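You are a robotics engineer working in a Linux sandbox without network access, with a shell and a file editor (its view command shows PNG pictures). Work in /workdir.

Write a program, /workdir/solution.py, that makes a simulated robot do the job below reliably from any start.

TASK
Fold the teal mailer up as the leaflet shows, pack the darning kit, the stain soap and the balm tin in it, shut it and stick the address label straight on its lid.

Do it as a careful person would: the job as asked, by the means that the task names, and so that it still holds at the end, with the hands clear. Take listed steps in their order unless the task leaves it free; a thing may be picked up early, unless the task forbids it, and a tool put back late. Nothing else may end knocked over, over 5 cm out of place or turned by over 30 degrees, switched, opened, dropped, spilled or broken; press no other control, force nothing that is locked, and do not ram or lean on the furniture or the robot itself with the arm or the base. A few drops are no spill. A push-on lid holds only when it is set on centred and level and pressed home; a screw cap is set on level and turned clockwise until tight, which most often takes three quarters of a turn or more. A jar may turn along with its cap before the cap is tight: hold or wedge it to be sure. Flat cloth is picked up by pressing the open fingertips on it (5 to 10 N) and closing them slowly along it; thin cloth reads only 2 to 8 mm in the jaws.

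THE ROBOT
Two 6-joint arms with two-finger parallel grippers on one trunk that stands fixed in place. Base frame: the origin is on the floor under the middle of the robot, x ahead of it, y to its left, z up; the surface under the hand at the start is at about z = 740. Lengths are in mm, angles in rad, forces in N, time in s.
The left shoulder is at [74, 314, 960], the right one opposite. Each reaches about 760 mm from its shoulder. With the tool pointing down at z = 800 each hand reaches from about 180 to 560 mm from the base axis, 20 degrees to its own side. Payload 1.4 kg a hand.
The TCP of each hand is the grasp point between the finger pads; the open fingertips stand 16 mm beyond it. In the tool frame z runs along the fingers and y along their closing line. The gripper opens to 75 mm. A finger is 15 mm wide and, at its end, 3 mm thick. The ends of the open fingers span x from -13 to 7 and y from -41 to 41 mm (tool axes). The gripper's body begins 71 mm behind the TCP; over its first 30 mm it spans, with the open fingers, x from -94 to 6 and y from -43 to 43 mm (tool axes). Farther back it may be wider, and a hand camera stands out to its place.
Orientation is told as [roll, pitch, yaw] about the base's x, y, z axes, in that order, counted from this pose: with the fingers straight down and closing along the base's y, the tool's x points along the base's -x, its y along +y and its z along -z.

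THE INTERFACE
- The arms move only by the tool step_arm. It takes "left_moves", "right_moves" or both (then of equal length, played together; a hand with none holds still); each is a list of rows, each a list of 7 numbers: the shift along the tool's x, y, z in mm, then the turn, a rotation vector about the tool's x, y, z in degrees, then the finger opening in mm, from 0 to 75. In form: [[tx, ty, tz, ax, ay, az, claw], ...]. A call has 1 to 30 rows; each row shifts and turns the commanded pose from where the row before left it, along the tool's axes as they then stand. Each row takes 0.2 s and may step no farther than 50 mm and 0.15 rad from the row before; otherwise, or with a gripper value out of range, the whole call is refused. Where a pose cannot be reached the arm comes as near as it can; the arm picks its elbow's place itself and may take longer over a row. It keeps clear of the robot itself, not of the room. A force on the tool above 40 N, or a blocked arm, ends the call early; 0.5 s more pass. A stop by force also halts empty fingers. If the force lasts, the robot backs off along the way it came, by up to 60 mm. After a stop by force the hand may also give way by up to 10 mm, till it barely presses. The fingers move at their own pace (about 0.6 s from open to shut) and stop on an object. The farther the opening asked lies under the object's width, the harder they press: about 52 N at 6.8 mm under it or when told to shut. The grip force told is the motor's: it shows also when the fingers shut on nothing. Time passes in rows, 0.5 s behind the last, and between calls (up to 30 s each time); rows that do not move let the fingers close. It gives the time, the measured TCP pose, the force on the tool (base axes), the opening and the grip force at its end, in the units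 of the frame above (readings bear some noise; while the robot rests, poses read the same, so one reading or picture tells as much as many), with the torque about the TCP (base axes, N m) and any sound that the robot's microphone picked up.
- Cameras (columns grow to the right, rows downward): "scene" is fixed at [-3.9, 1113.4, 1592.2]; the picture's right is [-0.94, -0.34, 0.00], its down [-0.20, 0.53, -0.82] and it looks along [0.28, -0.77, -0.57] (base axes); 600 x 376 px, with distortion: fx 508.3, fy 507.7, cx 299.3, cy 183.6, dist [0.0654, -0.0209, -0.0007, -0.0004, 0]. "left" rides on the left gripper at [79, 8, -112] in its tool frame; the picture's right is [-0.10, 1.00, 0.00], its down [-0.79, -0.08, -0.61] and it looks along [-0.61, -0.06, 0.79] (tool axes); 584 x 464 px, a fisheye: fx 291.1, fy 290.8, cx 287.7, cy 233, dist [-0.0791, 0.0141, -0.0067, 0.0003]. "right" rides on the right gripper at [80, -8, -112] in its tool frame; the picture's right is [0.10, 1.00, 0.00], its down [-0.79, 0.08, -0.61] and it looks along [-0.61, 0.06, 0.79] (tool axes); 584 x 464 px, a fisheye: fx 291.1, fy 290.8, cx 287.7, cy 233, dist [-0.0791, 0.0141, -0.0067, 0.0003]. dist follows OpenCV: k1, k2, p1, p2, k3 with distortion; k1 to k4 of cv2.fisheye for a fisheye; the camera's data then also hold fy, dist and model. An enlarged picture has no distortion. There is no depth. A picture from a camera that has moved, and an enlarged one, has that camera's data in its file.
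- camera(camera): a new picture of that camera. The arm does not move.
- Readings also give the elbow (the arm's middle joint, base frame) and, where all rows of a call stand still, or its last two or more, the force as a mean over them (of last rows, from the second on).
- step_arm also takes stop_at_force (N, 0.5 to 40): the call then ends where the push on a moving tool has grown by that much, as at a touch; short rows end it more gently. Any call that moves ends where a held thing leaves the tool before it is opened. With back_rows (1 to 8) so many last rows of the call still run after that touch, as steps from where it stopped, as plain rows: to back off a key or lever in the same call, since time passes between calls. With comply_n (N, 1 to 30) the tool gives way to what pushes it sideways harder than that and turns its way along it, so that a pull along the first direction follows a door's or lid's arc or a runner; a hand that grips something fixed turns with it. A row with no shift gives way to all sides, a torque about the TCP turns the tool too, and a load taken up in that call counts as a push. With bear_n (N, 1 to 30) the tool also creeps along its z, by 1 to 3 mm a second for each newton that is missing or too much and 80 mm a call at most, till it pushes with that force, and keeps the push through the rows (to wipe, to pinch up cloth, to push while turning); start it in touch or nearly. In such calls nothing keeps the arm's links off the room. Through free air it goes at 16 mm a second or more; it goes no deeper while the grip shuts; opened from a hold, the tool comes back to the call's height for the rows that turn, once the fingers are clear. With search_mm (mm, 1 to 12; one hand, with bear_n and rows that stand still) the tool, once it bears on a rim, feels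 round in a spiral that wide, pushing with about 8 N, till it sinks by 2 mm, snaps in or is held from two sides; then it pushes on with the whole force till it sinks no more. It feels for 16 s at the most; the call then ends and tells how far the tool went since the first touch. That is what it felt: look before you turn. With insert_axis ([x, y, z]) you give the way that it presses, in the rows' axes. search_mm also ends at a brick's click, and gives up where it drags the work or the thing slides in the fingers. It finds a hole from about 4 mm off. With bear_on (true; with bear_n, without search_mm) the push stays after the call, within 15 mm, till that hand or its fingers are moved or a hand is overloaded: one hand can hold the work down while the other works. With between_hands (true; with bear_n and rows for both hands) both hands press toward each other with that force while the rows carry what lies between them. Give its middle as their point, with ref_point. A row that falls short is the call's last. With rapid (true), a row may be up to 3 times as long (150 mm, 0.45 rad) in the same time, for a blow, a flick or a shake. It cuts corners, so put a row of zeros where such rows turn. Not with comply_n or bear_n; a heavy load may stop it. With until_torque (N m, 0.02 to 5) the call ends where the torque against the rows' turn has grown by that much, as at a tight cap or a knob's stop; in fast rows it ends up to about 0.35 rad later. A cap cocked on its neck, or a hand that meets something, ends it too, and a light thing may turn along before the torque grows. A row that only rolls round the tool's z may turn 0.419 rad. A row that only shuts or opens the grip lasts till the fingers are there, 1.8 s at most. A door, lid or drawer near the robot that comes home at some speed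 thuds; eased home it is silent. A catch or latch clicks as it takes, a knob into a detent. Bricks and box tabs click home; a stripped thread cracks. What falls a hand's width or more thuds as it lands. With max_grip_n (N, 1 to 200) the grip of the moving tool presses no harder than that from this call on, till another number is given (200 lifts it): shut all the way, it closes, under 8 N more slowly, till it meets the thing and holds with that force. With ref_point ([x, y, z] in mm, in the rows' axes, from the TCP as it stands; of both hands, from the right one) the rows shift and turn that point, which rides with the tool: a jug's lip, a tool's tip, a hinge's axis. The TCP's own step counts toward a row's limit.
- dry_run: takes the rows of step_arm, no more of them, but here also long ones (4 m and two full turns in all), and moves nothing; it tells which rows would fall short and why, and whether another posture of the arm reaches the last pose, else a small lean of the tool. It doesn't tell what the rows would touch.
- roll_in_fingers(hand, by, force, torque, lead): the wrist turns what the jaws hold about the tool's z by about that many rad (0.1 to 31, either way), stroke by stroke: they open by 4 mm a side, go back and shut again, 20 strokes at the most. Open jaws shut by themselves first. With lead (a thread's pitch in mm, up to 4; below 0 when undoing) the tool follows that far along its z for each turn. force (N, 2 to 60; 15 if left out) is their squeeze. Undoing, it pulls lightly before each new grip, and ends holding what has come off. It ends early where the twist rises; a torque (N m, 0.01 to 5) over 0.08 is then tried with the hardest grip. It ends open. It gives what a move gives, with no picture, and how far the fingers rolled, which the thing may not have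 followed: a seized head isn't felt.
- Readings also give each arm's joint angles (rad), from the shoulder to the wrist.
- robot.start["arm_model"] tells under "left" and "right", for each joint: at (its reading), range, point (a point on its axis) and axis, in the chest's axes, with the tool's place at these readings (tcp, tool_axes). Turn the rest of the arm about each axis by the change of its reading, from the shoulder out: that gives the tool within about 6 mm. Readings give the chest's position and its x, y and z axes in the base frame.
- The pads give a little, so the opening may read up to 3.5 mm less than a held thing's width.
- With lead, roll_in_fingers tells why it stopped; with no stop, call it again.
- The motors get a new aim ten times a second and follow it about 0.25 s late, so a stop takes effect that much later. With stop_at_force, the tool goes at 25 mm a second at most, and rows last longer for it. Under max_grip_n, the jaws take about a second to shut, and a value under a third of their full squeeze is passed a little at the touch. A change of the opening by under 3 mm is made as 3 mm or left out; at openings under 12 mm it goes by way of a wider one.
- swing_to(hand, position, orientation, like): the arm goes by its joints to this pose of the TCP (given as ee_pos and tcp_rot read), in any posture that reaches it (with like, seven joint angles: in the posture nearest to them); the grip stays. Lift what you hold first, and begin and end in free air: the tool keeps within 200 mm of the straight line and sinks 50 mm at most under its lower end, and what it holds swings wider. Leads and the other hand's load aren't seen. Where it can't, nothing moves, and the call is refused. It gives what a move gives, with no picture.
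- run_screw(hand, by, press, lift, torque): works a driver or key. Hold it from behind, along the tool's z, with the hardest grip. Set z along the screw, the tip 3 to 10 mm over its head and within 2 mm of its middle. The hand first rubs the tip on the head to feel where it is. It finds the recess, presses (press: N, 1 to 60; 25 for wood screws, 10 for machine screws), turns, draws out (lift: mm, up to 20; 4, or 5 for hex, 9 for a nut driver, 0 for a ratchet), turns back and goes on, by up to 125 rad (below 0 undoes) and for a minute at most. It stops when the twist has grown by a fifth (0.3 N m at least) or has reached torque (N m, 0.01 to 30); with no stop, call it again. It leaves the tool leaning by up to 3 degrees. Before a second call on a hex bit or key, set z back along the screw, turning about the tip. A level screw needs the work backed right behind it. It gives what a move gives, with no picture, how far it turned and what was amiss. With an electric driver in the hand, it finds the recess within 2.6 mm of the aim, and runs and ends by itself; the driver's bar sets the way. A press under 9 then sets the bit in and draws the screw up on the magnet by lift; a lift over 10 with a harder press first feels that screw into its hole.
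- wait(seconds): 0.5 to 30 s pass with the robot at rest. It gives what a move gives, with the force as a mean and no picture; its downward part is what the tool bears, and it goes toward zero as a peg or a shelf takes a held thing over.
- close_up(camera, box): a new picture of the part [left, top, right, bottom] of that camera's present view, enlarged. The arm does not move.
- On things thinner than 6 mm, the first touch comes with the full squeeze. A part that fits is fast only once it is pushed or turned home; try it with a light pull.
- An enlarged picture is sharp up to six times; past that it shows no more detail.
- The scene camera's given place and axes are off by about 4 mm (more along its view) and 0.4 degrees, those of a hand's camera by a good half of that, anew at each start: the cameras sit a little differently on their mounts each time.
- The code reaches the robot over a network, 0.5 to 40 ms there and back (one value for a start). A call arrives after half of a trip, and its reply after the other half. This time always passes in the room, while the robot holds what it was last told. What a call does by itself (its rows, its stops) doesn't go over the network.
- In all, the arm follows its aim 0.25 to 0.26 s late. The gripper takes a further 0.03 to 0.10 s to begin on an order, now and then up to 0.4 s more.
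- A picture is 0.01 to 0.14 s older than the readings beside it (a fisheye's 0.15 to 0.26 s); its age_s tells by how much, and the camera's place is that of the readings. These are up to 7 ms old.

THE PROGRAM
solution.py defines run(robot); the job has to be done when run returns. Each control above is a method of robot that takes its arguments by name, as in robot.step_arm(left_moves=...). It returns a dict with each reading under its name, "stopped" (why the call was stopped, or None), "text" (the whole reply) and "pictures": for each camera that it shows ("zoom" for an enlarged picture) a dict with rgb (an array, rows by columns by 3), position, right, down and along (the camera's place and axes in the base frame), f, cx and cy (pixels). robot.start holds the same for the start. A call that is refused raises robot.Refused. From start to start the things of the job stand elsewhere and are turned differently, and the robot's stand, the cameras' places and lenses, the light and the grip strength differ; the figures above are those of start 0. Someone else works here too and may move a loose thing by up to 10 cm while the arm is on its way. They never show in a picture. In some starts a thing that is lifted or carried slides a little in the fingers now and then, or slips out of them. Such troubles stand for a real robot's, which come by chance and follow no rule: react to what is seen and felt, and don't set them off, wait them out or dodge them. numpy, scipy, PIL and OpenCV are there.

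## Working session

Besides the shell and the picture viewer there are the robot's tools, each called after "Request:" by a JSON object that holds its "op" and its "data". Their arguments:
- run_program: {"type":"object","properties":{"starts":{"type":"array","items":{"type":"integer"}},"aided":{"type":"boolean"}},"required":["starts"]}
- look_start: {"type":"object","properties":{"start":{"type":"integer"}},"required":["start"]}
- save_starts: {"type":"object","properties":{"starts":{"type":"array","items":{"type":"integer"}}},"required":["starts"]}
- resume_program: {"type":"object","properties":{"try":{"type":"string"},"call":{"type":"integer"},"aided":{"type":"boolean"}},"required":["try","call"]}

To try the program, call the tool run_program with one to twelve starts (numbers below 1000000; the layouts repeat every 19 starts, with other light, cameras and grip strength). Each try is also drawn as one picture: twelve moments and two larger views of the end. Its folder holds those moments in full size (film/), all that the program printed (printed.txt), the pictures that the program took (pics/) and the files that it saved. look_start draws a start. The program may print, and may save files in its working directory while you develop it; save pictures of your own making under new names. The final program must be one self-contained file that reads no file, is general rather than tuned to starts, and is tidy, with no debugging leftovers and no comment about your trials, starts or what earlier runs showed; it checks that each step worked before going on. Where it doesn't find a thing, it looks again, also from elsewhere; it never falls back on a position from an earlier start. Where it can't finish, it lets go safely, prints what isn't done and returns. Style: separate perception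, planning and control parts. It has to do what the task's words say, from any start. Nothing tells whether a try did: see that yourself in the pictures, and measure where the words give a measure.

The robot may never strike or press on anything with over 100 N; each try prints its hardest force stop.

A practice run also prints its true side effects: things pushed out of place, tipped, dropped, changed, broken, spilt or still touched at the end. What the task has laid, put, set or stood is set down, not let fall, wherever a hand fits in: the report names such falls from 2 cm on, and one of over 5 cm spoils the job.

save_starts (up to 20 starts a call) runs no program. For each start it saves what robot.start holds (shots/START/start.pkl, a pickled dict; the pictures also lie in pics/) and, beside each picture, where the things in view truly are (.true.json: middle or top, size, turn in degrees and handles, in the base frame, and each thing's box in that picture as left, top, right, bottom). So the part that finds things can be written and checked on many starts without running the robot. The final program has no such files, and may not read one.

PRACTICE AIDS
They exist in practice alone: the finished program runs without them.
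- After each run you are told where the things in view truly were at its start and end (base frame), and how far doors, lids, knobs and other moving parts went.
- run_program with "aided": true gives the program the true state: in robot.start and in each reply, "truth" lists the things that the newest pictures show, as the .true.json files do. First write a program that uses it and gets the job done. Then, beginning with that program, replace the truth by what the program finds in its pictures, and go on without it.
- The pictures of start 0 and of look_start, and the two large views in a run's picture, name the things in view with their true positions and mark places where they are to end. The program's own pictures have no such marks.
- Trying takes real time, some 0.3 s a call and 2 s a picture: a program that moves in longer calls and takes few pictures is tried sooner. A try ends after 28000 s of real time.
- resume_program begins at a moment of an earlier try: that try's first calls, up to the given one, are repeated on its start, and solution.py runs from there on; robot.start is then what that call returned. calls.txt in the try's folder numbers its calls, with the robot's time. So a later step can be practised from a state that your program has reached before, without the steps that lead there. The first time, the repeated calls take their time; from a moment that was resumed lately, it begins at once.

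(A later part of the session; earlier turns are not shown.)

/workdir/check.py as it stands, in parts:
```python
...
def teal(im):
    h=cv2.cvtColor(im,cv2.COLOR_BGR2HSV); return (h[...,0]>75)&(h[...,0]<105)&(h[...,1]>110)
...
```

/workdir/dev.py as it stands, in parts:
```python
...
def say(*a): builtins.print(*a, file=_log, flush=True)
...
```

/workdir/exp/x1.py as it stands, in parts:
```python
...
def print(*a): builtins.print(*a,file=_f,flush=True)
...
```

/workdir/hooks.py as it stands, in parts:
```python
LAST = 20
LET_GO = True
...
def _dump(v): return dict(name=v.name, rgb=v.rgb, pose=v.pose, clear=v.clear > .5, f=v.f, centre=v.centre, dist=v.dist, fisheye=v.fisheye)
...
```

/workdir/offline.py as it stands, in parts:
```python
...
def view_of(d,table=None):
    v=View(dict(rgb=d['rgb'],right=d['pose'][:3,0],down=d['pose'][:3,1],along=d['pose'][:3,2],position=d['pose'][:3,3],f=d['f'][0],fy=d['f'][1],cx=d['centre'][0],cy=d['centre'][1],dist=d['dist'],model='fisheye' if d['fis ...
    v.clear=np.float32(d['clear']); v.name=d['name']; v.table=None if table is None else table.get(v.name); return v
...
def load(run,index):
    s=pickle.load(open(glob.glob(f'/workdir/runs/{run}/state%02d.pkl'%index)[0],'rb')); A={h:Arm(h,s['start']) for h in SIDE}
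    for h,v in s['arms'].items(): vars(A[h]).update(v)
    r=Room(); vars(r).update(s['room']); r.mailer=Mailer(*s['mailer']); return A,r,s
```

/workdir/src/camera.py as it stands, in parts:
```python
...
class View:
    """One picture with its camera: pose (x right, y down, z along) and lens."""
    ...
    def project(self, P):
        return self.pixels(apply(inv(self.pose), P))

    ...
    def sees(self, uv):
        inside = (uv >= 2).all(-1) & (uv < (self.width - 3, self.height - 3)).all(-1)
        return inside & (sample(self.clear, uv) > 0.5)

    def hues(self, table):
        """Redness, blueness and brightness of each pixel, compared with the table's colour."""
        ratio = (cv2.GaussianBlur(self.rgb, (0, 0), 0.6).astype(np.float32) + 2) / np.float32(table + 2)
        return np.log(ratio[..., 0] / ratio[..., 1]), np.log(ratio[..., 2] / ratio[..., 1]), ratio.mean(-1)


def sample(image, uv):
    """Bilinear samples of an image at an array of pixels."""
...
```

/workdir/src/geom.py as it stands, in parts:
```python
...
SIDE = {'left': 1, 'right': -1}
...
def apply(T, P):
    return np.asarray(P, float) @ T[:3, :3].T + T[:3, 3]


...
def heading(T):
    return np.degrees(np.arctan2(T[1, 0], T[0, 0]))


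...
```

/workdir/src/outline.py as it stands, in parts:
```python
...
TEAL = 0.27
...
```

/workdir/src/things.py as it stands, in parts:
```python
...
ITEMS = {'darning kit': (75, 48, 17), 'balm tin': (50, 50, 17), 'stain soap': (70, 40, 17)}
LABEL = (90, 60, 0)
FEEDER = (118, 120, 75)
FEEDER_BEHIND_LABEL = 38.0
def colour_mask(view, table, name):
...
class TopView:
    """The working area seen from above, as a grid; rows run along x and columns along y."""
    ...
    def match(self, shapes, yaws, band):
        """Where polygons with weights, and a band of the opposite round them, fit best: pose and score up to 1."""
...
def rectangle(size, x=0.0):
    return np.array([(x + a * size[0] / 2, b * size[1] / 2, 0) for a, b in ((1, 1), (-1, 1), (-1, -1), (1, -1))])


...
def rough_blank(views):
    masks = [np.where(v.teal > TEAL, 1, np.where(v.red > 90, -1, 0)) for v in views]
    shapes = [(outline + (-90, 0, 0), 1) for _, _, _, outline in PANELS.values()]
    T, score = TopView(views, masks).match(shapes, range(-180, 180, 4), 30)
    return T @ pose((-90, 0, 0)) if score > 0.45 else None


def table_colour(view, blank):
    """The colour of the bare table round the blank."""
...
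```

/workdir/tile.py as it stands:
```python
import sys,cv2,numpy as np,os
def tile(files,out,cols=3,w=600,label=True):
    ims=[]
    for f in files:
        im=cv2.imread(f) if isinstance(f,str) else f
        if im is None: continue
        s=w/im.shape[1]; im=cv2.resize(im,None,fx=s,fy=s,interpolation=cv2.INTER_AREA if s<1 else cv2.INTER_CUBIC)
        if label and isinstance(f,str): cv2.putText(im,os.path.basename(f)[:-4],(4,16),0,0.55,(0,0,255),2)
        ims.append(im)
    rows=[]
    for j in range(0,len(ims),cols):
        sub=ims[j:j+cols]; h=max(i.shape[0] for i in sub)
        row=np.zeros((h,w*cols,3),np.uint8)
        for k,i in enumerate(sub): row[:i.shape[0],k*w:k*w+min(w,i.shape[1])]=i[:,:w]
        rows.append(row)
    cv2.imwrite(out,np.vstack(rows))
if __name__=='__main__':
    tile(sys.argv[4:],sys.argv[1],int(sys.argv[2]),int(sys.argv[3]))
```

View /tmp/check.png

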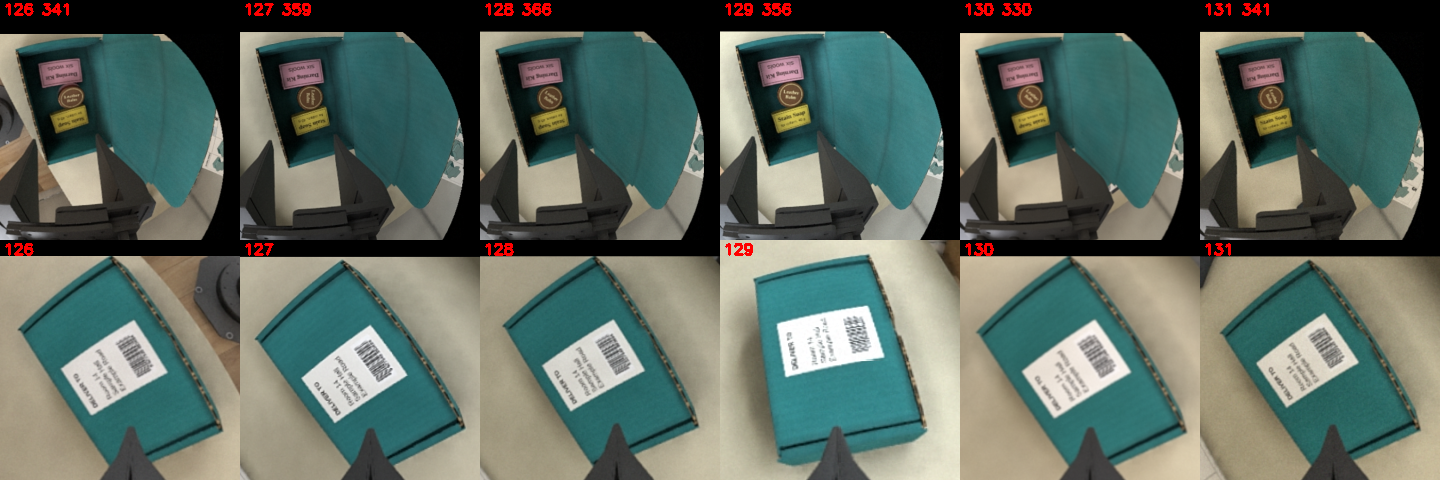

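```bash
cd /workdir && ls runs/143_start125/pics/*.png | tail -4; python3 tile.py /tmp/t.png 3 500 $(ls runs/143_start125/pics/*.png | tail -3); sed -n 1,400p src/things.py
```

```text
runs/143_start125/pics/054_right.png
runs/143_start125/pics/057_zoom.png
runs/143_start125/pics/060_right.png
runs/143_start125/pics/063_right.png
import cv2
import numpy as np
from scipy.optimize import least_squares
from geom import *
from camera import *
from mailer import *
from outline import *

ITEMS = {'darning kit': (75, 48, 17), 'balm tin': (50, 50, 17), 'stain soap': (70, 40, 17)}
LABEL = (90, 60, 0)
FEEDER = (118, 120, 75)
FEEDER_BEHIND_LABEL = 38.0


def colour_mask(view, table, name):
    red, blue, bright = view.hues(table)
    return {'darning kit': (red > 0.13) & (blue > 0.09) & (bright > 0.4),
            'stain soap': (blue < -0.33) & (red < 0.2) & (bright > 0.4),
            'balm tin': (red > 0.13) & (blue < -0.05) & (blue > -3.2 * red) & (bright < 0.72),
            'label': (np.abs(red + 0.04) < 0.12) & (blue > 0.06) & (bright > 0.52),
            'feeder': (bright < 0.45) & (blue > 0.15) & (view.teal < TEAL),
            'table': (np.abs(red) < 0.06) & (np.abs(blue) < 0.09) & (bright > 0.45)}[name]


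class TopView:
    """The working area seen from above, as a grid; rows run along x and columns along y."""
    CELL = 4.0
    X, Y = np.arange(40, 960, CELL), np.arange(-800, 800, CELL)

    def __init__(self, views, masks, z=0.0):
        """Each cell gets the mean of the masks, which run from -1 to 1, over the views that see it."""
        P = np.stack([*np.meshgrid(self.X, self.Y, indexing='ij'), np.full((len(self.X), len(self.Y)), TABLE + z)], -1)
        total, seen = np.zeros(P.shape[:2], np.float32), np.zeros(P.shape[:2], np.float32)
        for view, mask in zip(views, masks):
            uv = view.project(P)
            sees = view.sees(uv) & (unit(P - view.pose[:3, 3])[..., 2] < -0.35)
            total, seen = total + sees * sample(np.float32(mask), uv), seen + sees
        self.map, self.seen = np.float32(total / np.maximum(seen, 1)), seen > 0

    def match(self, shapes, yaws, band):
        """Where polygons with weights, and a band of the opposite round them, fit best: pose and score up to 1."""
        r = int((max(np.linalg.norm(outline, axis=1).max() for outline, _ in shapes) + band) / self.CELL) + 2
        padded, best = cv2.copyMakeBorder(self.map, r, r, r, r, cv2.BORDER_CONSTANT, value=0), (-np.inf, None)
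        for yaw in yaws:
            template = np.zeros((2 * r + 1, 2 * r + 1), np.float32)
            for outline, weight in shapes:
                corners = np.asarray(outline)[:, :2] @ rot(EZ, yaw)[:2, :2].T / self.CELL + r
                cv2.fillPoly(template, [np.int32(corners[:, ::-1] * 8)], weight, shift=3)
            ring = (cv2.distanceTransform(np.uint8(template == 0), cv2.DIST_L2, 3) < band / self.CELL) & (template == 0)
            inner, outer = template > 0, (template < 0) | ring
            template = np.float32(inner / inner.sum() - outer / outer.sum()) / 2
            _, score, _, (column, row) = cv2.minMaxLoc(cv2.matchTemplate(padded, template, cv2.TM_CCORR))
            if score > best[0]:
                best = score, lying(self.X[row], self.Y[column], yaw)
        return best[1], best[0]


def rectangle(size, x=0.0):
    return np.array([(x + a * size[0] / 2, b * size[1] / 2, 0) for a, b in ((1, 1), (-1, 1), (-1, -1), (1, -1))])


def corners_of(name):
    """The corners of an item's solid shape, or of the label, about the middle of its underside."""
    size = ITEMS.get(name, LABEL)
    rim = [rot(EZ, a) @ EX * size[0] / 2 for a in range(0, 360, 10)] if name == 'balm tin' else rectangle(size)
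    return np.vstack([rim, np.array(rim) + (0, 0, size[2])])


def rough_blank(views):
    masks = [np.where(v.teal > TEAL, 1, np.where(v.red > 90, -1, 0)) for v in views]
    shapes = [(outline + (-90, 0, 0), 1) for _, _, _, outline in PANELS.values()]
    T, score = TopView(views, masks).match(shapes, range(-180, 180, 4), 30)
    return T @ pose((-90, 0, 0)) if score > 0.45 else None


def table_colour(view, blank):
    """The colour of the bare table round the blank."""
    ring = [(90 + x, y, 0) for x in range(-160, 200, 20) for y in (-275, -260, 260, 275)]
    ring += [(x, s * y, 0) for x in range(140, 320, 15) for y in (170, 190, 210, 230) for s in (1, -1)]
    uv = view.project(apply(blank, ring))
    colours = sample(view.rgb.astype(np.float32), uv)[view.sees(uv)]
    return np.median(colours, 0) if len(colours) > 10 else None


def rough_item(views, name):
    masks = [2.0 * colour_mask(v, v.table, name) - 1 for v in views]
    shape = corners_of(name)
    T, score = TopView(views, masks, 12).match([(shape[:len(shape) // 2], 1)], range(0, 180, 15), 16)
    return T if score > 0.4 else None


def rough_label(views):
    masks = [2.0 * colour_mask(v, v.table, 'feeder') - 1 for v in views]
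    shapes = [(rectangle(FEEDER, FEEDER_BEHIND_LABEL), 1), (rectangle(LABEL), -1)]
    T, score = TopView(views, masks, FEEDER[2]).match(shapes, range(-180, 180, 6), 16)
    return shifted(T, (0, 0, FEEDER[2])) if score > 0.35 else None


def solid_parts(mask, scale, least):
    """A mask with its holes filled, and without spurs whose half width is under least (mm); scale is in pixels a mm."""
    def disc(radius):
        return cv2.getStructuringElement(cv2.MORPH_ELLIPSE, (max(1, round(radius * scale)) * 2 + 1,) * 2)
    mask = cv2.morphologyEx(mask, cv2.MORPH_CLOSE, disc(3.5))
    cv2.drawContours(mask, cv2.findContours(mask, cv2.RETR_EXTERNAL, cv2.CHAIN_APPROX_NONE)[0], -1, 1, cv2.FILLED)
    return mask & cv2.dilate(cv2.erode(mask, disc(least)), disc(1.5 * least))


def rims(mask):
    """The convex rims of a mask's patches."""
    contours = cv2.findContours(mask, cv2.RETR_EXTERNAL, cv2.CHAIN_APPROX_NONE)[0]
    hulls = [cv2.convexHull(contour)[:, 0].astype(float) for contour in contours]
    return [hull + 0.4 * unit(hull - hull.mean(0)) for hull in hulls if len(hull) > 2]


def area(points):
    return cv2.contourArea(cv2.convexHull(np.float32(points)))


def blob_near(view, name, T, reach, partly):
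    """The rim of the patch of a thing's colour that lies nearest to T, among those wholly, or partly, in view."""
    mask = np.uint8(colour_mask(view, view.table, name))
    centre, scale = view.project(T[:3, 3]), view.scale(T[:3, 3])
    if name == 'label':
        grey = view.rgb.mean(-1)
        middle = mask & cv2.circle(np.zeros_like(mask), np.int32(centre).tolist(), int(60 * scale), 1, -1)
        mask &= grey > 0.72 * np.percentile(grey[middle > 0] if middle.any() else grey, 80)
    expected = area(view.project(apply(T, corners_of(name))))
    found = [rim for rim in rims(solid_parts(mask, scale, 4 if name == 'label' else 1.5))
             if 0.45 < area(rim) / expected < 2.0 and np.linalg.norm(rim.mean(0) - centre) < reach * scale
             and (partly or view.sees(rim).all())]
    return min(found, key=lambda rim: np.linalg.norm(rim.mean(0) - centre), default=None)


def fit_shape(patches, corners, T, spread, yaws=(0,)):
    """The pose near T at which a shape covers its patches (view, rim) best, and the misfit (mm).

    spread tells how far the shifts and turns along T's axes are likely to be off.
    """
    ways = np.array([(cosd(a), sind(a)) for a in range(0, 360, 10)])
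    free, spread = np.array(spread) > 0, np.array(spread, float)

    def placed(x):
        change = np.zeros(6)
        change[free] = x
        return T @ pose(change[:3], exp_rot(np.radians(change[3:])))

    def errors(x):
        P = apply(placed(x), corners)
        return np.concatenate([((view.project(P) @ ways.T).max(0) - (rim @ ways.T).max(0)) / view.scale(P.mean(0))
                               for view, rim in patches] + [1.5 * x / spread[free]])

    best = min((least_squares(errors, np.r_[np.zeros(5), yaw][free], loss='soft_l1') for yaw in yaws),
               key=lambda solved: solved.cost)
    return placed(best.x), float(np.sqrt(np.mean(best.fun ** 2)))


def fit_solid(views, name, T, reach=130.0, partly=False):
    """The level pose near T of an item or of the label on its feeder, and the misfit (mm); None if unseen."""
    patches = [(v, rim) for v in views for rim in [blob_near(v, name, T, reach, partly)] if rim is not None]
    if not patches:
        return None, np.inf
    yaws = (0,) if name in ('label', 'balm tin') else (0, 60, -60)
    return fit_shape(patches, corners_of(name), T, (1000, 1000, 0, 0, 0, 1000), yaws)


def hanging_label(bite):
    """The corners of the label as it droops from the jaws, about the fingertips."""
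    middle = np.cumsum([(-bite, 0, 0)] + [LABEL[0] / 3 * vec(cosd(a), 0, -sind(a)) for a in (0, 8, 12)], 0)
    return np.vstack([middle + (0, s * LABEL[1] / 2, 0) for s in (1, -1)])


def fit_on_lid(view, lid, corners, T, spread):
    """Like fit_shape, for the label as it shows against the shut lid; None if there is none."""
    edge = rectangle((124, 198))
    outline = view.project(apply(lid, np.linspace(edge, np.roll(edge, -1, 0), 5, axis=1).reshape(-1, 3)))
    inside = cv2.fillPoly(np.zeros(view.red.shape, np.uint8), [np.int32(outline)], 1) > 0
    dark, light = np.percentile(view.red[inside], (30, 96)) if inside.any() else (0, 0)
    mask = np.uint8(inside & (view.red > (dark + light) / 2) & (view.teal < TEAL))
    rim = max(rims(solid_parts(mask, view.scale(T[:3, 3]), 4)), key=area, default=None)
    if light < 1.5 * dark + 10 or rim is None or area(rim) < 0.3 * area(view.project(apply(T, corners))):
        return None, np.inf
    return fit_shape([(view, rim)], corners, T, spread)


def bare_table(views):
    """A top view's map of where there is nothing but the table or the blank on it."""
    top = TopView(views, [2.0 * (colour_mask(v, v.table, 'table') | (v.teal > TEAL)) - 1 for v in views])
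    return cv2.morphologyEx(np.uint8((top.map > 0) & top.seen), cv2.MORPH_CLOSE, np.ones((7, 7), np.uint8))


def is_bare(table, points):
    cells = np.int32(np.round((points[:, :2] - (TopView.X[0], TopView.Y[0])) / TopView.CELL))
    return ((cells >= 0) & (cells < table.shape)).all() and table[cells[:, 0], cells[:, 1]].all()


def leaflet_foot(table, blank):
    """How far ahead the table is bare behind the blank, where the leaflet stands."""
    X, end = TopView.X, apply(blank, [(316, 67, 0), (316, -67, 0)])
    ahead = X > end[:, 0].max() + 10
    taken = table[ahead][:, np.abs(TopView.Y - end[:, 1].mean()) < 150] == 0
    return np.percentile(np.where(taken.any(0), X[ahead][taken.argmax(0)], X[-1]), 35)
```

View /tmp/t.png

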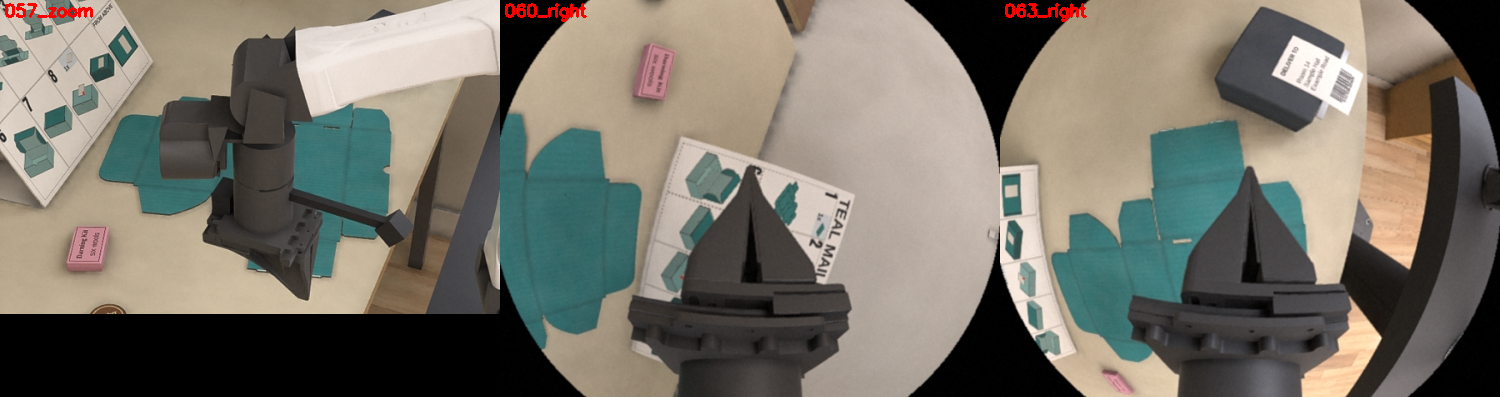

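```bash
cd /workdir && cat > /tmp/x.py <<'EOF'
_rl = rough_label; NR = [0]
def rough_label(views):
    T = _rl(views); NR[0] += 1
    say('  rough label', None if T is None else (T[:3, 3].round(), heading(T)))
    pickle.dump([dict(_dump(v), table=v.table) for v in views], open('rough%d.pkl' % NR[0], 'wb'))
    return T
EOF
sed -i 's/^LAST = 20/LAST = 0/' hooks.py && python3 build.py dev && cat offline.py | head -40
```

```text
2895 lines
import sys,pickle,glob,numpy as np,cv2
sys.path.insert(0,'/workdir/src')
from things import *; from room import *; from arms import *
np.set_printoptions(precision=1,suppress=True,linewidth=220)
def view_of(d,table=None):
    v=View(dict(rgb=d['rgb'],right=d['pose'][:3,0],down=d['pose'][:3,1],along=d['pose'][:3,2],position=d['pose'][:3,3],f=d['f'][0],fy=d['f'][1],cx=d['centre'][0],cy=d['centre'][1],dist=d['dist'],model='fisheye' if d['fisheye'] else ''))
    v.clear=np.float32(d['clear']); v.name=d['name']; v.table=None if table is None else table.get(v.name); return v
def rundir(n): return glob.glob('/workdir/runs/%03d_*'%n)[0]
def load(run,index):
    s=pickle.load(open(glob.glob(f'/workdir/runs/{run}/state%02d.pkl'%index)[0],'rb')); A={h:Arm(h,s['start']) for h in SIDE}
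    for h,v in s['arms'].items(): vars(A[h]).update(v)
    r=Room(); vars(r).update(s['room']); r.mailer=Mailer(*s['mailer']); return A,r,s
```

Request:
{"op": "run_program", "data": {"starts": [125], "aided": true}}

```text
start 125: the program ran to its end; ended at 89 s after 54 calls; force stops 0; side effects: none; picture: runs/144_start125/film.png
truly, at the start (base frame, mm): teal mailer middle [428.0, -69.0, 741.0], turned -76.0 degrees; darning kit middle [644.0, 237.0, 748.0], turned -69.0 degrees; teal mailer inside top [432.0, -68.0, 743.0], turned -76.0 degrees; stain soap middle [404.0, 330.0, 748.0], turned 71.0 degrees; balm tin middle [552.0, 347.0, 748.0], turned -132.0 degrees; address label middle [348.0, -375.0, 815.0], turned -108.0 degrees; teal mailer front wall middle [333.0, -93.0, 741.0], turned to 0.0 degrees (shut 90.0, open 0.0); teal mailer right front ear middle [366.0, -217.0, 741.0], turned to -0.0 degrees (shut 90.0, open 0.0); teal mailer left front ear middle [303.0, 32.0, 741.0], turned to -0.0 degrees (shut 90.0, open 0.0); teal mailer right outer wall middle [462.0, -202.0, 741.0], turned to 0.0 degrees (shut 90.0, open 0.0); teal mailer right wall top middle [471.0, -238.0, 741.0], turned to 0.0 degrees (shut 90.0, open 0.0); teal mailer left outer wall middle [394.0, 65.0, 741.0], turned to 0.0 degrees (shut 90.0, open 0.0); teal mailer left inner wall middle [376.0, 137.0, 741.0], turned to 0.0 degrees (shut 90.0, open 0.0); teal mailer right inner wall middle [480.0, -274.0, 741.0], turned to 0.0 degrees (shut 90.0, open 0.0); teal mailer back wall middle [523.0, -45.0, 741.0], turned to -0.0 degrees (shut 90.0, open 0.0); teal mailer left wall top middle [385.0, 101.0, 741.0], turned to 0.0 degrees (shut 90.0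, open 0.0)
truly, at the end (base frame, mm): teal mailer middle [428.0, -69.0, 741.0], turned -76.0 degrees; darning kit middle [644.0, 237.0, 748.0], turned -69.0 degrees; teal mailer inside top [432.0, -68.0, 743.0], turned -76.0 degrees; stain soap middle [404.0, 330.0, 748.0], turned 71.0 degrees; balm tin middle [552.0, 347.0, 748.0], turned -132.0 degrees; address label middle [348.0, -375.0, 815.0], turned -108.0 degrees; label feeder middle [384.0, -387.0, 777.0], turned -108.0 degrees; teal mailer left inner wall middle [376.0, 137.0, 741.0], turned to 0.0 degrees (shut 90.0, open 0.0); teal mailer left wall top middle [385.0, 101.0, 741.0], turned to 0.0 degrees (shut 90.0, open 0.0); teal mailer right front ear middle [366.0, -217.0, 741.0], turned to -0.0 degrees (shut 90.0, open 0.0); teal mailer right inner wall middle [480.0, -274.0, 741.0], turned to 0.0 degrees (shut 90.0, open 0.0); teal mailer left outer wall middle [394.0, 65.0, 741.0], turned to 0.0 degrees (shut 90.0, open 0.0); teal mailer left back ear middle [490.0, 80.0, 741.0], turned to 0.0 degrees (shut 90.0, open 0.0); teal mailer right wall top middle [471.0, -238.0, 741.0], turned to 0.0 degrees (shut 90.0, open 0.0); teal mailer right outer wall middle [462.0, -202.0, 741.0], turned to 0.0 degrees (shut 90.0, open 0.0); teal mailer left lid wing middle [589.0, 93.0, 741.0], turned to 0.0 degrees (shut 90.0, open 0.0)
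truly, parts that move: teal mailer front wall turns from 90 (shut) to 0 (open) degrees: 0 at the start, 0 to 0 on the way, 0 at the end; teal mailer right front ear turns from 90 (shut) to 0 (open) degrees: -0 at the start, -0 to -0 on the way, -0 at the end; teal mailer left front ear turns from 90 (shut) to 0 (open) degrees: -0 at the start, -0 to -0 on the way, -0 at the end; teal mailer right outer wall turns from 90 (shut) to 0 (open) degrees: 0 at the start, 0 to 0 on the way, 0 at the end; teal mailer right wall top turns from 90 (shut) to 0 (open) degrees: 0 at the start, 0 to 0 on the way, 0 at the end; teal mailer left outer wall turns from 90 (shut) to 0 (open) degrees: 0 at the start, 0 to 0 on the way, 0 at the end; teal mailer left inner wall turns from 90 (shut) to 0 (open) degrees: 0 at the start, 0 to 0 on the way, 0 at the end; teal mailer right inner wall turns from 90 (shut) to 0 (open) degrees: 0 at the start, 0 to 0 on the way, 0 at the end
```

```bash
cd /workdir && cut -c1-220 runs/144_start125/log.txt | head -20; ls runs/144_start125; cat > /tmp/r.py <<'EOF'
from offline import *
from tile import tile
ims=[]
for k in (1,2):
    D=pickle.load(open(f'/workdir/runs/144_start125/rough{k}.pkl','rb')); V=[]
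    for d in D: v=view_of(d); v.table=d['table']; V.append(v)
    masks=[2.0*colour_mask(v,v.table,'feeder')-1 for v in V]
    top=TopView(V,masks,75); im=cv2.cvtColor(np.uint8((top.map+1)*127),cv2.COLOR_GRAY2BGR); ims.append(cv2.resize(im[::-1,::-1],None,fx=2,fy=2))
    shapes=[(rectangle(FEEDER,FEEDER_BEHIND_LABEL),1),(rectangle(LABEL),-1)]
    T,s=top.match(shapes,range(-180,180,6),16); print(T[:3,3],heading(T),s,[ (v.name,v.table) for v in V][-1])
    if k==2:
        v=V[0]; r,b,br=v.hues(v.table); print('feeder hues',[(r[y,x].round(2),b[y,x].round(2),br[y,x].round(2),v.teal[y,x].round(2)) for x,y in ((290,60),(300,100),(340,125),(540,250))]); ims.append(cv2.cvtColor(np.uint8(masks[0]>0)*255,cv2.COLOR_GRAY2BGR))
tile(ims,'/tmp/t.png',3,520)
EOF
PYTHONPATH=/workdir python3 /tmp/r.py; grep -n "def hues" -A8 src/camera.py; grep -n "def learn_table" -A10 src/eyes.py; grep -n "rough_label\|\.search(" src/*.py
```

```text
== 0 survey call 0 t=0 TRUE 428,-69,14 t0 
calib 21 worst [0.9 0.9 1. ] gauge [-0.4  0.8  0.5] 0
  rough label (array([ 348., -364.,  815.]), np.float64(17.999999999982))
far 38 label [-0.8  0.5 -0.5] 0 | [ 4.1 -1.1  0. ] -0 | [-3.9  1.   0. ] -48 | [-0.4 -0.1  0. ] 0
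== END call 53 t=89 cpu 8 TRUE 427,-68,14 t0 
calls.txt
film
film.png
log.txt
pics
printed.txt
rough1.pkl
solid048.pkl
solid050.pkl
solid052.pkl
solid054.pkl
solution.py
state01.pkl
79:    def hues(self, table):
80-        """Redness, blueness and brightness of each pixel, compared with the table's colour."""
81-        ratio = (cv2.GaussianBlur(self.rgb, (0, 0), 0.6).astype(np.float32) + 2) / np.float32(table + 2)
82-        return np.log(ratio[..., 0] / ratio[..., 1]), np.log(ratio[..., 2] / ratio[..., 1]), ratio.mean(-1)
83-
84-
85-def sample(image, uv):
86-    """Bilinear samples of an image at an array of pixels."""
87-    flat = uv.reshape(-1, 2).astype(np.float32)
106:    def learn_table(self, views, blank):
107-        for name in ('scene', *SIDE):
108-            colours = [c for v in views if v.name == name for c in [table_colour(v, blank)] if c is not None]
109-            self.table[name] = np.median(colours, 0) if colours else vec(190, 178, 150)
110-        for view in views:
111-            view.table = self.table[view.name]
src/arms.py:203:                done = int(re.search(r'row (\d+)', stopped).group(1))
src/labelling.py:12:        room.place_label(T if misfit < 3 else self.search('right', 'label'))
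src/packing.py:24:        T = T if misfit < 4 else self.search('left', name)
src/packing.py:60:        self.room.items[name] = self.search('left', name)
src/packing.py:132:            self.room.items[name] = T if misfit < 8 else self.search('left', name)
src/survey.py:55:            T = rough_label(views) if name == 'label' else rough_item(views, name)
src/survey.py:70:        room.place_label(self.search('right', 'label', views))
src/survey.py:72:            room.items[name] = self.search('left', name, views)
src/things.py:92:def rough_label(views):Traceback (most recent call last):
  File "/tmp/r.py", line 1, in <module>
    from offline import *
  File "/workdir/offline.py", line 1, in <module>
    import sys,pickle,glob,numpy as np,cv2
ModuleNotFoundError: No module named 'cv2'
```

View /tmp/t.png

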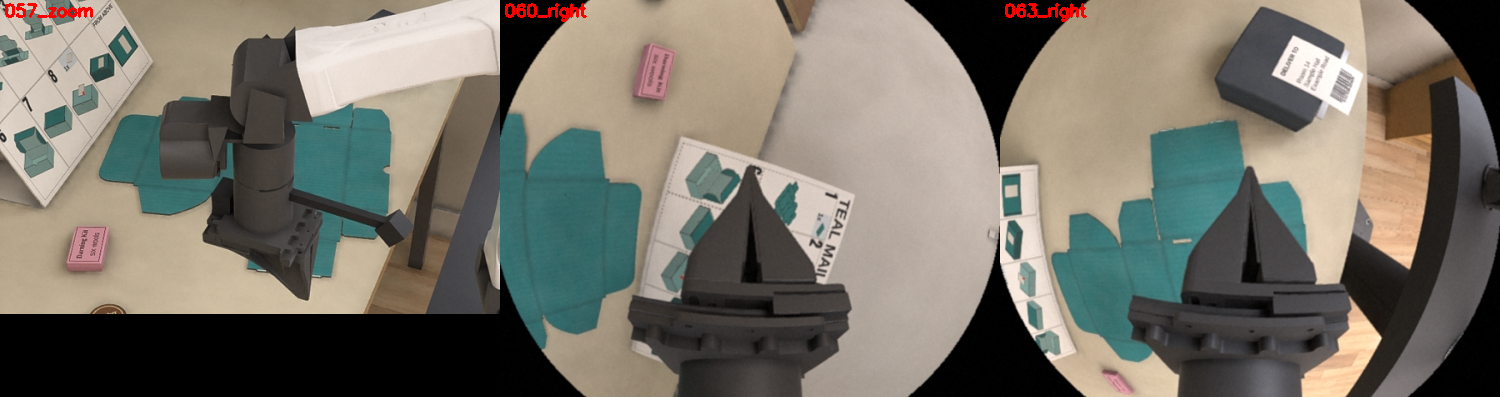

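```bash
cd /workdir && cat > /tmp/r.py <<'EOF'
import sys; sys.path.insert(0,'/workdir')
from offline import *
from tile import tile
import json
ims=[]
D=pickle.load(open(f'/workdir/runs/144_start125/rough1.pkl','rb')); V=[]
for d in D: v=view_of(d); v.table=d['table']; V.append(v)
j=json.load(open('/workdir/runs/143_start125/pics/063_right.json')); print(j)
rgb=cv2.imread('/workdir/runs/143_start125/pics/063_right.png')[...,::-1].copy()
r=[v for v in V if v.name=='right'][0]
w=View(dict(j,rgb=rgb)); w.clear=r.clear; w.table=r.table; w.name='right'
for VV in (V,[w]):
    masks=[2.0*colour_mask(v,v.table,'feeder')-1 for v in VV]
    top=TopView(VV,masks,75); im=cv2.cvtColor(np.uint8((top.map+1)*127),cv2.COLOR_GRAY2BGR); ims.append(cv2.resize(im[::-1,::-1],None,fx=2,fy=2))
    shapes=[(rectangle(FEEDER,FEEDER_BEHIND_LABEL),1),(rectangle(LABEL),-1)]
    T,s=top.match(shapes,range(-180,180,6),16); print(T[:3,3],heading(T),s)
v=w; r,b,br=v.hues(v.table); print('feeder hues',[(r[y,x].round(2),b[y,x].round(2),br[y,x].round(2),v.teal[y,x].round(2)) for x,y in ((290,60),(300,100),(340,125),(540,250))],TEAL); ims.append(cv2.cvtColor(np.uint8(masks[0]>0)*255,cv2.COLOR_GRAY2BGR))
tile(ims,'/tmp/t.png',3,520)
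EOF
python3 /tmp/r.py
```

```text
{'position': [406.1, -261.0, 1055.3], 'right': [-0.9901, -0.1382, -0.0221], 'down': [-0.1399, 0.9788, 0.1497], 'along': [0.0009, 0.1512, -0.9885], 'f': 291.1, 'cx': 287.7, 'cy': 233.0, 'fy': 290.8, 'dist': [-0.0791, 0.0141, -0.0067, 0.0003], 'model': 'fisheye', 'age_s': 0.231}
[ 348. -364.  740.] 17.999999999982 0.382490336894989
[  76. -196.  740.] -107.99999999989197 0.3964773118495941
feeder hues [(np.float32(-0.09), np.float32(0.23), np.float32(0.47), np.float32(0.02)), (np.float32(-0.15), np.float32(0.23), np.float32(0.47), np.float32(0.07)), (np.float32(-0.11), np.float32(0.23), np.float32(0.5), np.float32(0.04)), (np.float32(-0.07), np.float32(0.17), np.float32(0.45), np.float32(-0.05))] 0.27
```

View /tmp/t.png

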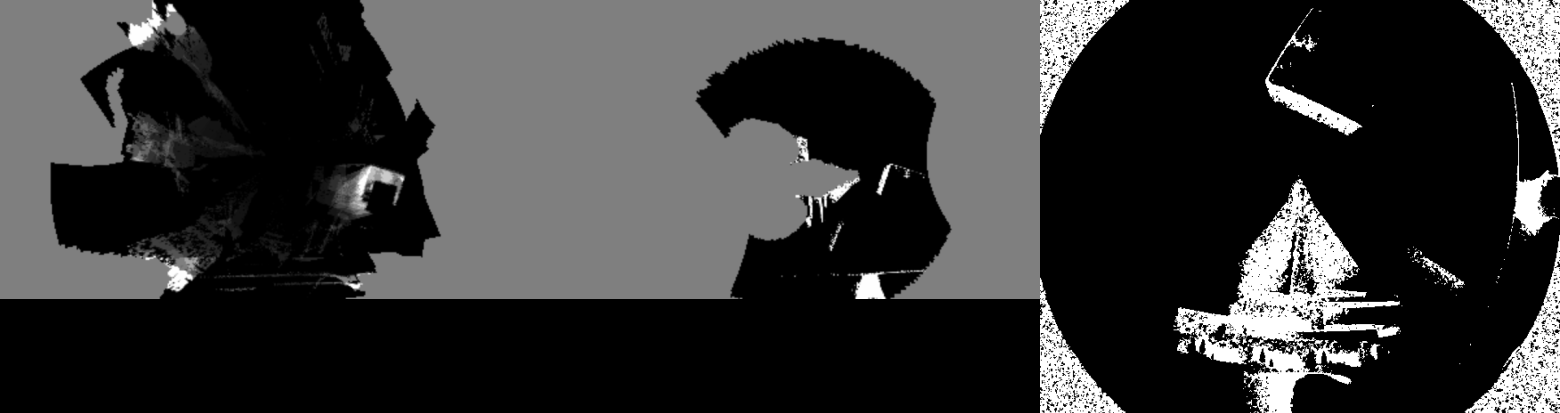

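```bash
cd /workdir && ls shots | tr '\n' ' '; ls shots/$(ls shots | head -1) shots/$(ls shots | head -1)/pics; cat > /tmp/r2.py <<'EOF'
import sys; sys.path.insert(0,'/workdir')
from offline import *
import collections
S=collections.defaultdict(lambda: collections.defaultdict(list))
for f in sorted(glob.glob('/workdir/runs/*/solid0[0-9][0-9].pkl')):
    st=int(f.split('start')[1].split('/')[0])
    try: d=pickle.load(open(f,'rb'))
    except Exception: continue
    R,m=d['fit']
    if R is None or m>3 or len(S[d['name']][st])>=2: continue
    dv=d['views'][0]; v=view_of(dv); v.table=dv['table']; H=np.stack(v.hues(v.table),-1)
    def med(P):
        uv=v.project(apply(R,P)); ok=v.sees(uv)
        return np.median(np.stack([sample(np.ascontiguousarray(H[...,k]),uv)[ok] for k in range(3)],-1),0) if ok.sum()>4 else None
    if d['name']=='label':
        S['label'][st].append(med([(x,y,0) for x in range(-25,41,5) for y in (-27,27)]))
        S['feeder'][st].append(med([(x,y,0) for x in range(55,91,5) for y in range(-45,46,10)]))
    else:
        s=ITEMS[d['name']]; S[d['name']][st].append(med([(x*s[0],y*s[1],17) for x in np.linspace(-.3,.3,9) for y in np.linspace(-.3,.3,9)]))
np.set_printoptions(precision=2)
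for n,D in S.items():
    A=np.array([a for l in D.values() for a in l if a is not None]); print(n,len(D),len(A),'\n  min',A.min(0),'p10',np.percentile(A,10,0),'med',np.median(A,0),'p90',np.percentile(A,90,0),'max',A.max(0))
EOF
python3 /tmp/r2.py
```

```text
0 1 10 11 12 13 14 15 16 17 18 2 3 4 5 6 7 8 9 shots/0:
pics
start.pkl

shots/0/pics:
000_left.json
000_left.png
000_left.true.json
000_right.json
000_right.png
000_right.true.json
000_scene.json
000_scene.png
000_scene.true.json
label 32 43 
  min [-0.09  0.09  1.16] p10 [-0.06  0.11  1.18] med [-0.04  0.12  1.29] p90 [-0.04  0.14  1.4 ] max [-0.03  0.15  1.5 ]
feeder 32 43 
  min [-0.15  0.17  0.31] p10 [-0.12  0.19  0.33] med [-0.11  0.21  0.36] p90 [-0.1   0.22  0.4 ] max [-0.09  0.24  0.45]
darning kit 32 50 
  min [0.22 0.2  0.82] p10 [0.26 0.21 0.93] med [0.28 0.23 1.08] p90 [0.29 0.24 1.15] max [0.3  0.24 1.2 ]
balm tin 32 57 
  min [ 0.18 -0.33  0.42] p10 [ 0.21 -0.31  0.46] med [ 0.25 -0.18  0.52] p90 [ 0.3  -0.14  0.56] max [ 0.32 -0.13  0.59]
stain soap 32 53 
  min [ 0.02 -0.77  0.76] p10 [ 0.05 -0.76  0.83] med [ 0.06 -0.72  0.95] p90 [ 0.07 -0.66  1.03] max [ 0.07 -0.61  1.09]
```

```bash
cd /workdir && cat > /tmp/r3.py <<'EOF'
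import sys; sys.path.insert(0,'/workdir')
from offline import *
import json
from multiprocessing import Pool
D=pickle.load(open(f'/workdir/runs/144_start125/rough1.pkl','rb')); CL={d['name']:np.float32(d['clear']) for d in D}
def one(d):
    V=[]
    for f in sorted(glob.glob(d+'/pics/*.png'))[3:]:
        n=f[:-4].split('_')[-1]
        if n=='zoom': break
        if n not in SIDE: continue
        w=View(dict(json.load(open(f[:-3]+'json')),rgb=cv2.imread(f)[...,::-1].copy())); w.clear=CL[n]; w.name=n; V.append(w)
    V=V[-20:]
    B=rough_blank(V)
    for n in SIDE:
        t=np.median([c for v in V if v.name==n for c in [table_colour(v,B)] if c is not None],0)
        for v in V:
            if v.name==n: v.table=t
    out=d.split('start')[-1]+' '
    for br,bl in ((.45,.15),(.6,.13),(.7,.11)):
        masks=[]
        for v in V:
            r,b,g=v.hues(v.table); masks.append(2.0*((g<br)&(b>bl)&(v.teal<TEAL))-1)
        top=TopView(V,masks,75)
        shapes=[(rectangle(FEEDER,FEEDER_BEHIND_LABEL),1),(rectangle(LABEL),-1)]
        T,s=top.match(shapes,range(-180,180,6),16); out+=' | %4.0f %4.0f %4.0f s%.2f'%(*T[:2,3],heading(T),s)
    return out
ds=sum((sorted(glob.glob(f'/workdir/runs/{r}_*')) for r in (130,131,138,142,143)),[])
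with Pool(4) as p: print('\n'.join(p.map(one,ds)))
EOF
time python3 /tmp/r3.py
```

```text
100  |  444 -344  -12 s0.36 |  444 -344   -6 s0.36 |  136  456 -180 s0.39
101  |   72  240   96 s0.35 |  156  204  126 s0.42 |  220  448 -174 s0.39
102  |  160  324  168 s0.34 |  136  328 -180 s0.42 |  136  332 -180 s0.39
103  |  188 -292  162 s0.35 |  188 -284  162 s0.44 |  184 -280  168 s0.44
104  |  428 -328   48 s0.31 |  136   52 -180 s0.41 |  136  108 -180 s0.41
105  |  400 -384   72 s0.31 |  192 -476 -174 s0.38 |  192 -476 -174 s0.38
106  |  356 -384   42 s0.31 |  356 -388   48 s0.41 |  356 -388   48 s0.41
107  |  488 -428   12 s0.35 |  488 -432   12 s0.36 |  136  140 -180 s0.36
108  |  488 -372  -30 s0.41 |  156  304 -174 s0.46 |  208 -488  174 s0.53
109  |  124 -416  144 s0.33 |  668 -456 -126 s0.38 |  668 -456 -126 s0.41
110  |  124  320 -138 s0.31 |  148  284 -168 s0.35 |  360 -408   -6 s0.36
111  |   96  376 -126 s0.30 |  168  264  162 s0.36 |  172  236  162 s0.34
112  |  424 -340   36 s0.42 |  424 -340   36 s0.43 |  428 -340   36 s0.44
113  |  324 -392   72 s0.33 |  324 -396   66 s0.37 |  324 -396   66 s0.40
114  |  380 -388   18 s0.48 |  380 -388   18 s0.54 |  380 -388   18 s0.56
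115  |  452 -376    0 s0.34 |  452 -376    0 s0.34 |  136  168 -180 s0.42
116  |  392 -456  -12 s0.45 |  388 -456  -12 s0.46 |  388 -456  -12 s0.45
117  |  448 -416   24 s0.45 |  448 -416   24 s0.50 |  448 -416   24 s0.51
118  |  604 -284  102 s0.37 |  604 -284  102 s0.36 |  140  292  174 s0.39
119  |  100 -356   72 s0.34 |  108 -348   90 s0.37 |  104 -368   72 s0.39
120  |  476 -436  -18 s0.44 |  472 -436  -18 s0.49 |  472 -436  -18 s0.51
121  |   68  356  102 s0.24 |  164  272  150 s0.33 |  136  288 -180 s0.41
122  |  156 -364  138 s0.32 |  188 -296  162 s0.38 |  192 -280  162 s0.42
123  |  104  280   72 s0.38 |  128  256  126 s0.46 |  128  256  126 s0.47
124  |  320  400  144 s0.25 |  180  332  162 s0.30 |  140  316 -174 s0.32
125  |  356 -376   36 s0.35 |  360 -388   72 s0.40 |  360 -388   72 s0.40
126  |  156  292 -150 s0.28 |  216  220  174 s0.34 |  148  120  144 s0.34
127  |  484 -372  -30 s0.46 |  196 -500  174 s0.49 |  172 -488  168 s0.45
128  |  336 -464   54 s0.34 |  176  284  144 s0.39 |  192  284  162 s0.39
129  |  376 -432   36 s0.36 |  372 -436   36 s0.36 |  192  368  162 s0.37
130  |   72  216   96 s0.29 |  168  236  162 s0.35 |  136  212 -180 s0.39
131  |  420 -336   36 s0.40 |  420 -340   36 s0.42 |  424 -340   36 s0.44
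real	0m44.972s
user	1m21.455s
sys	0m4.346s
```

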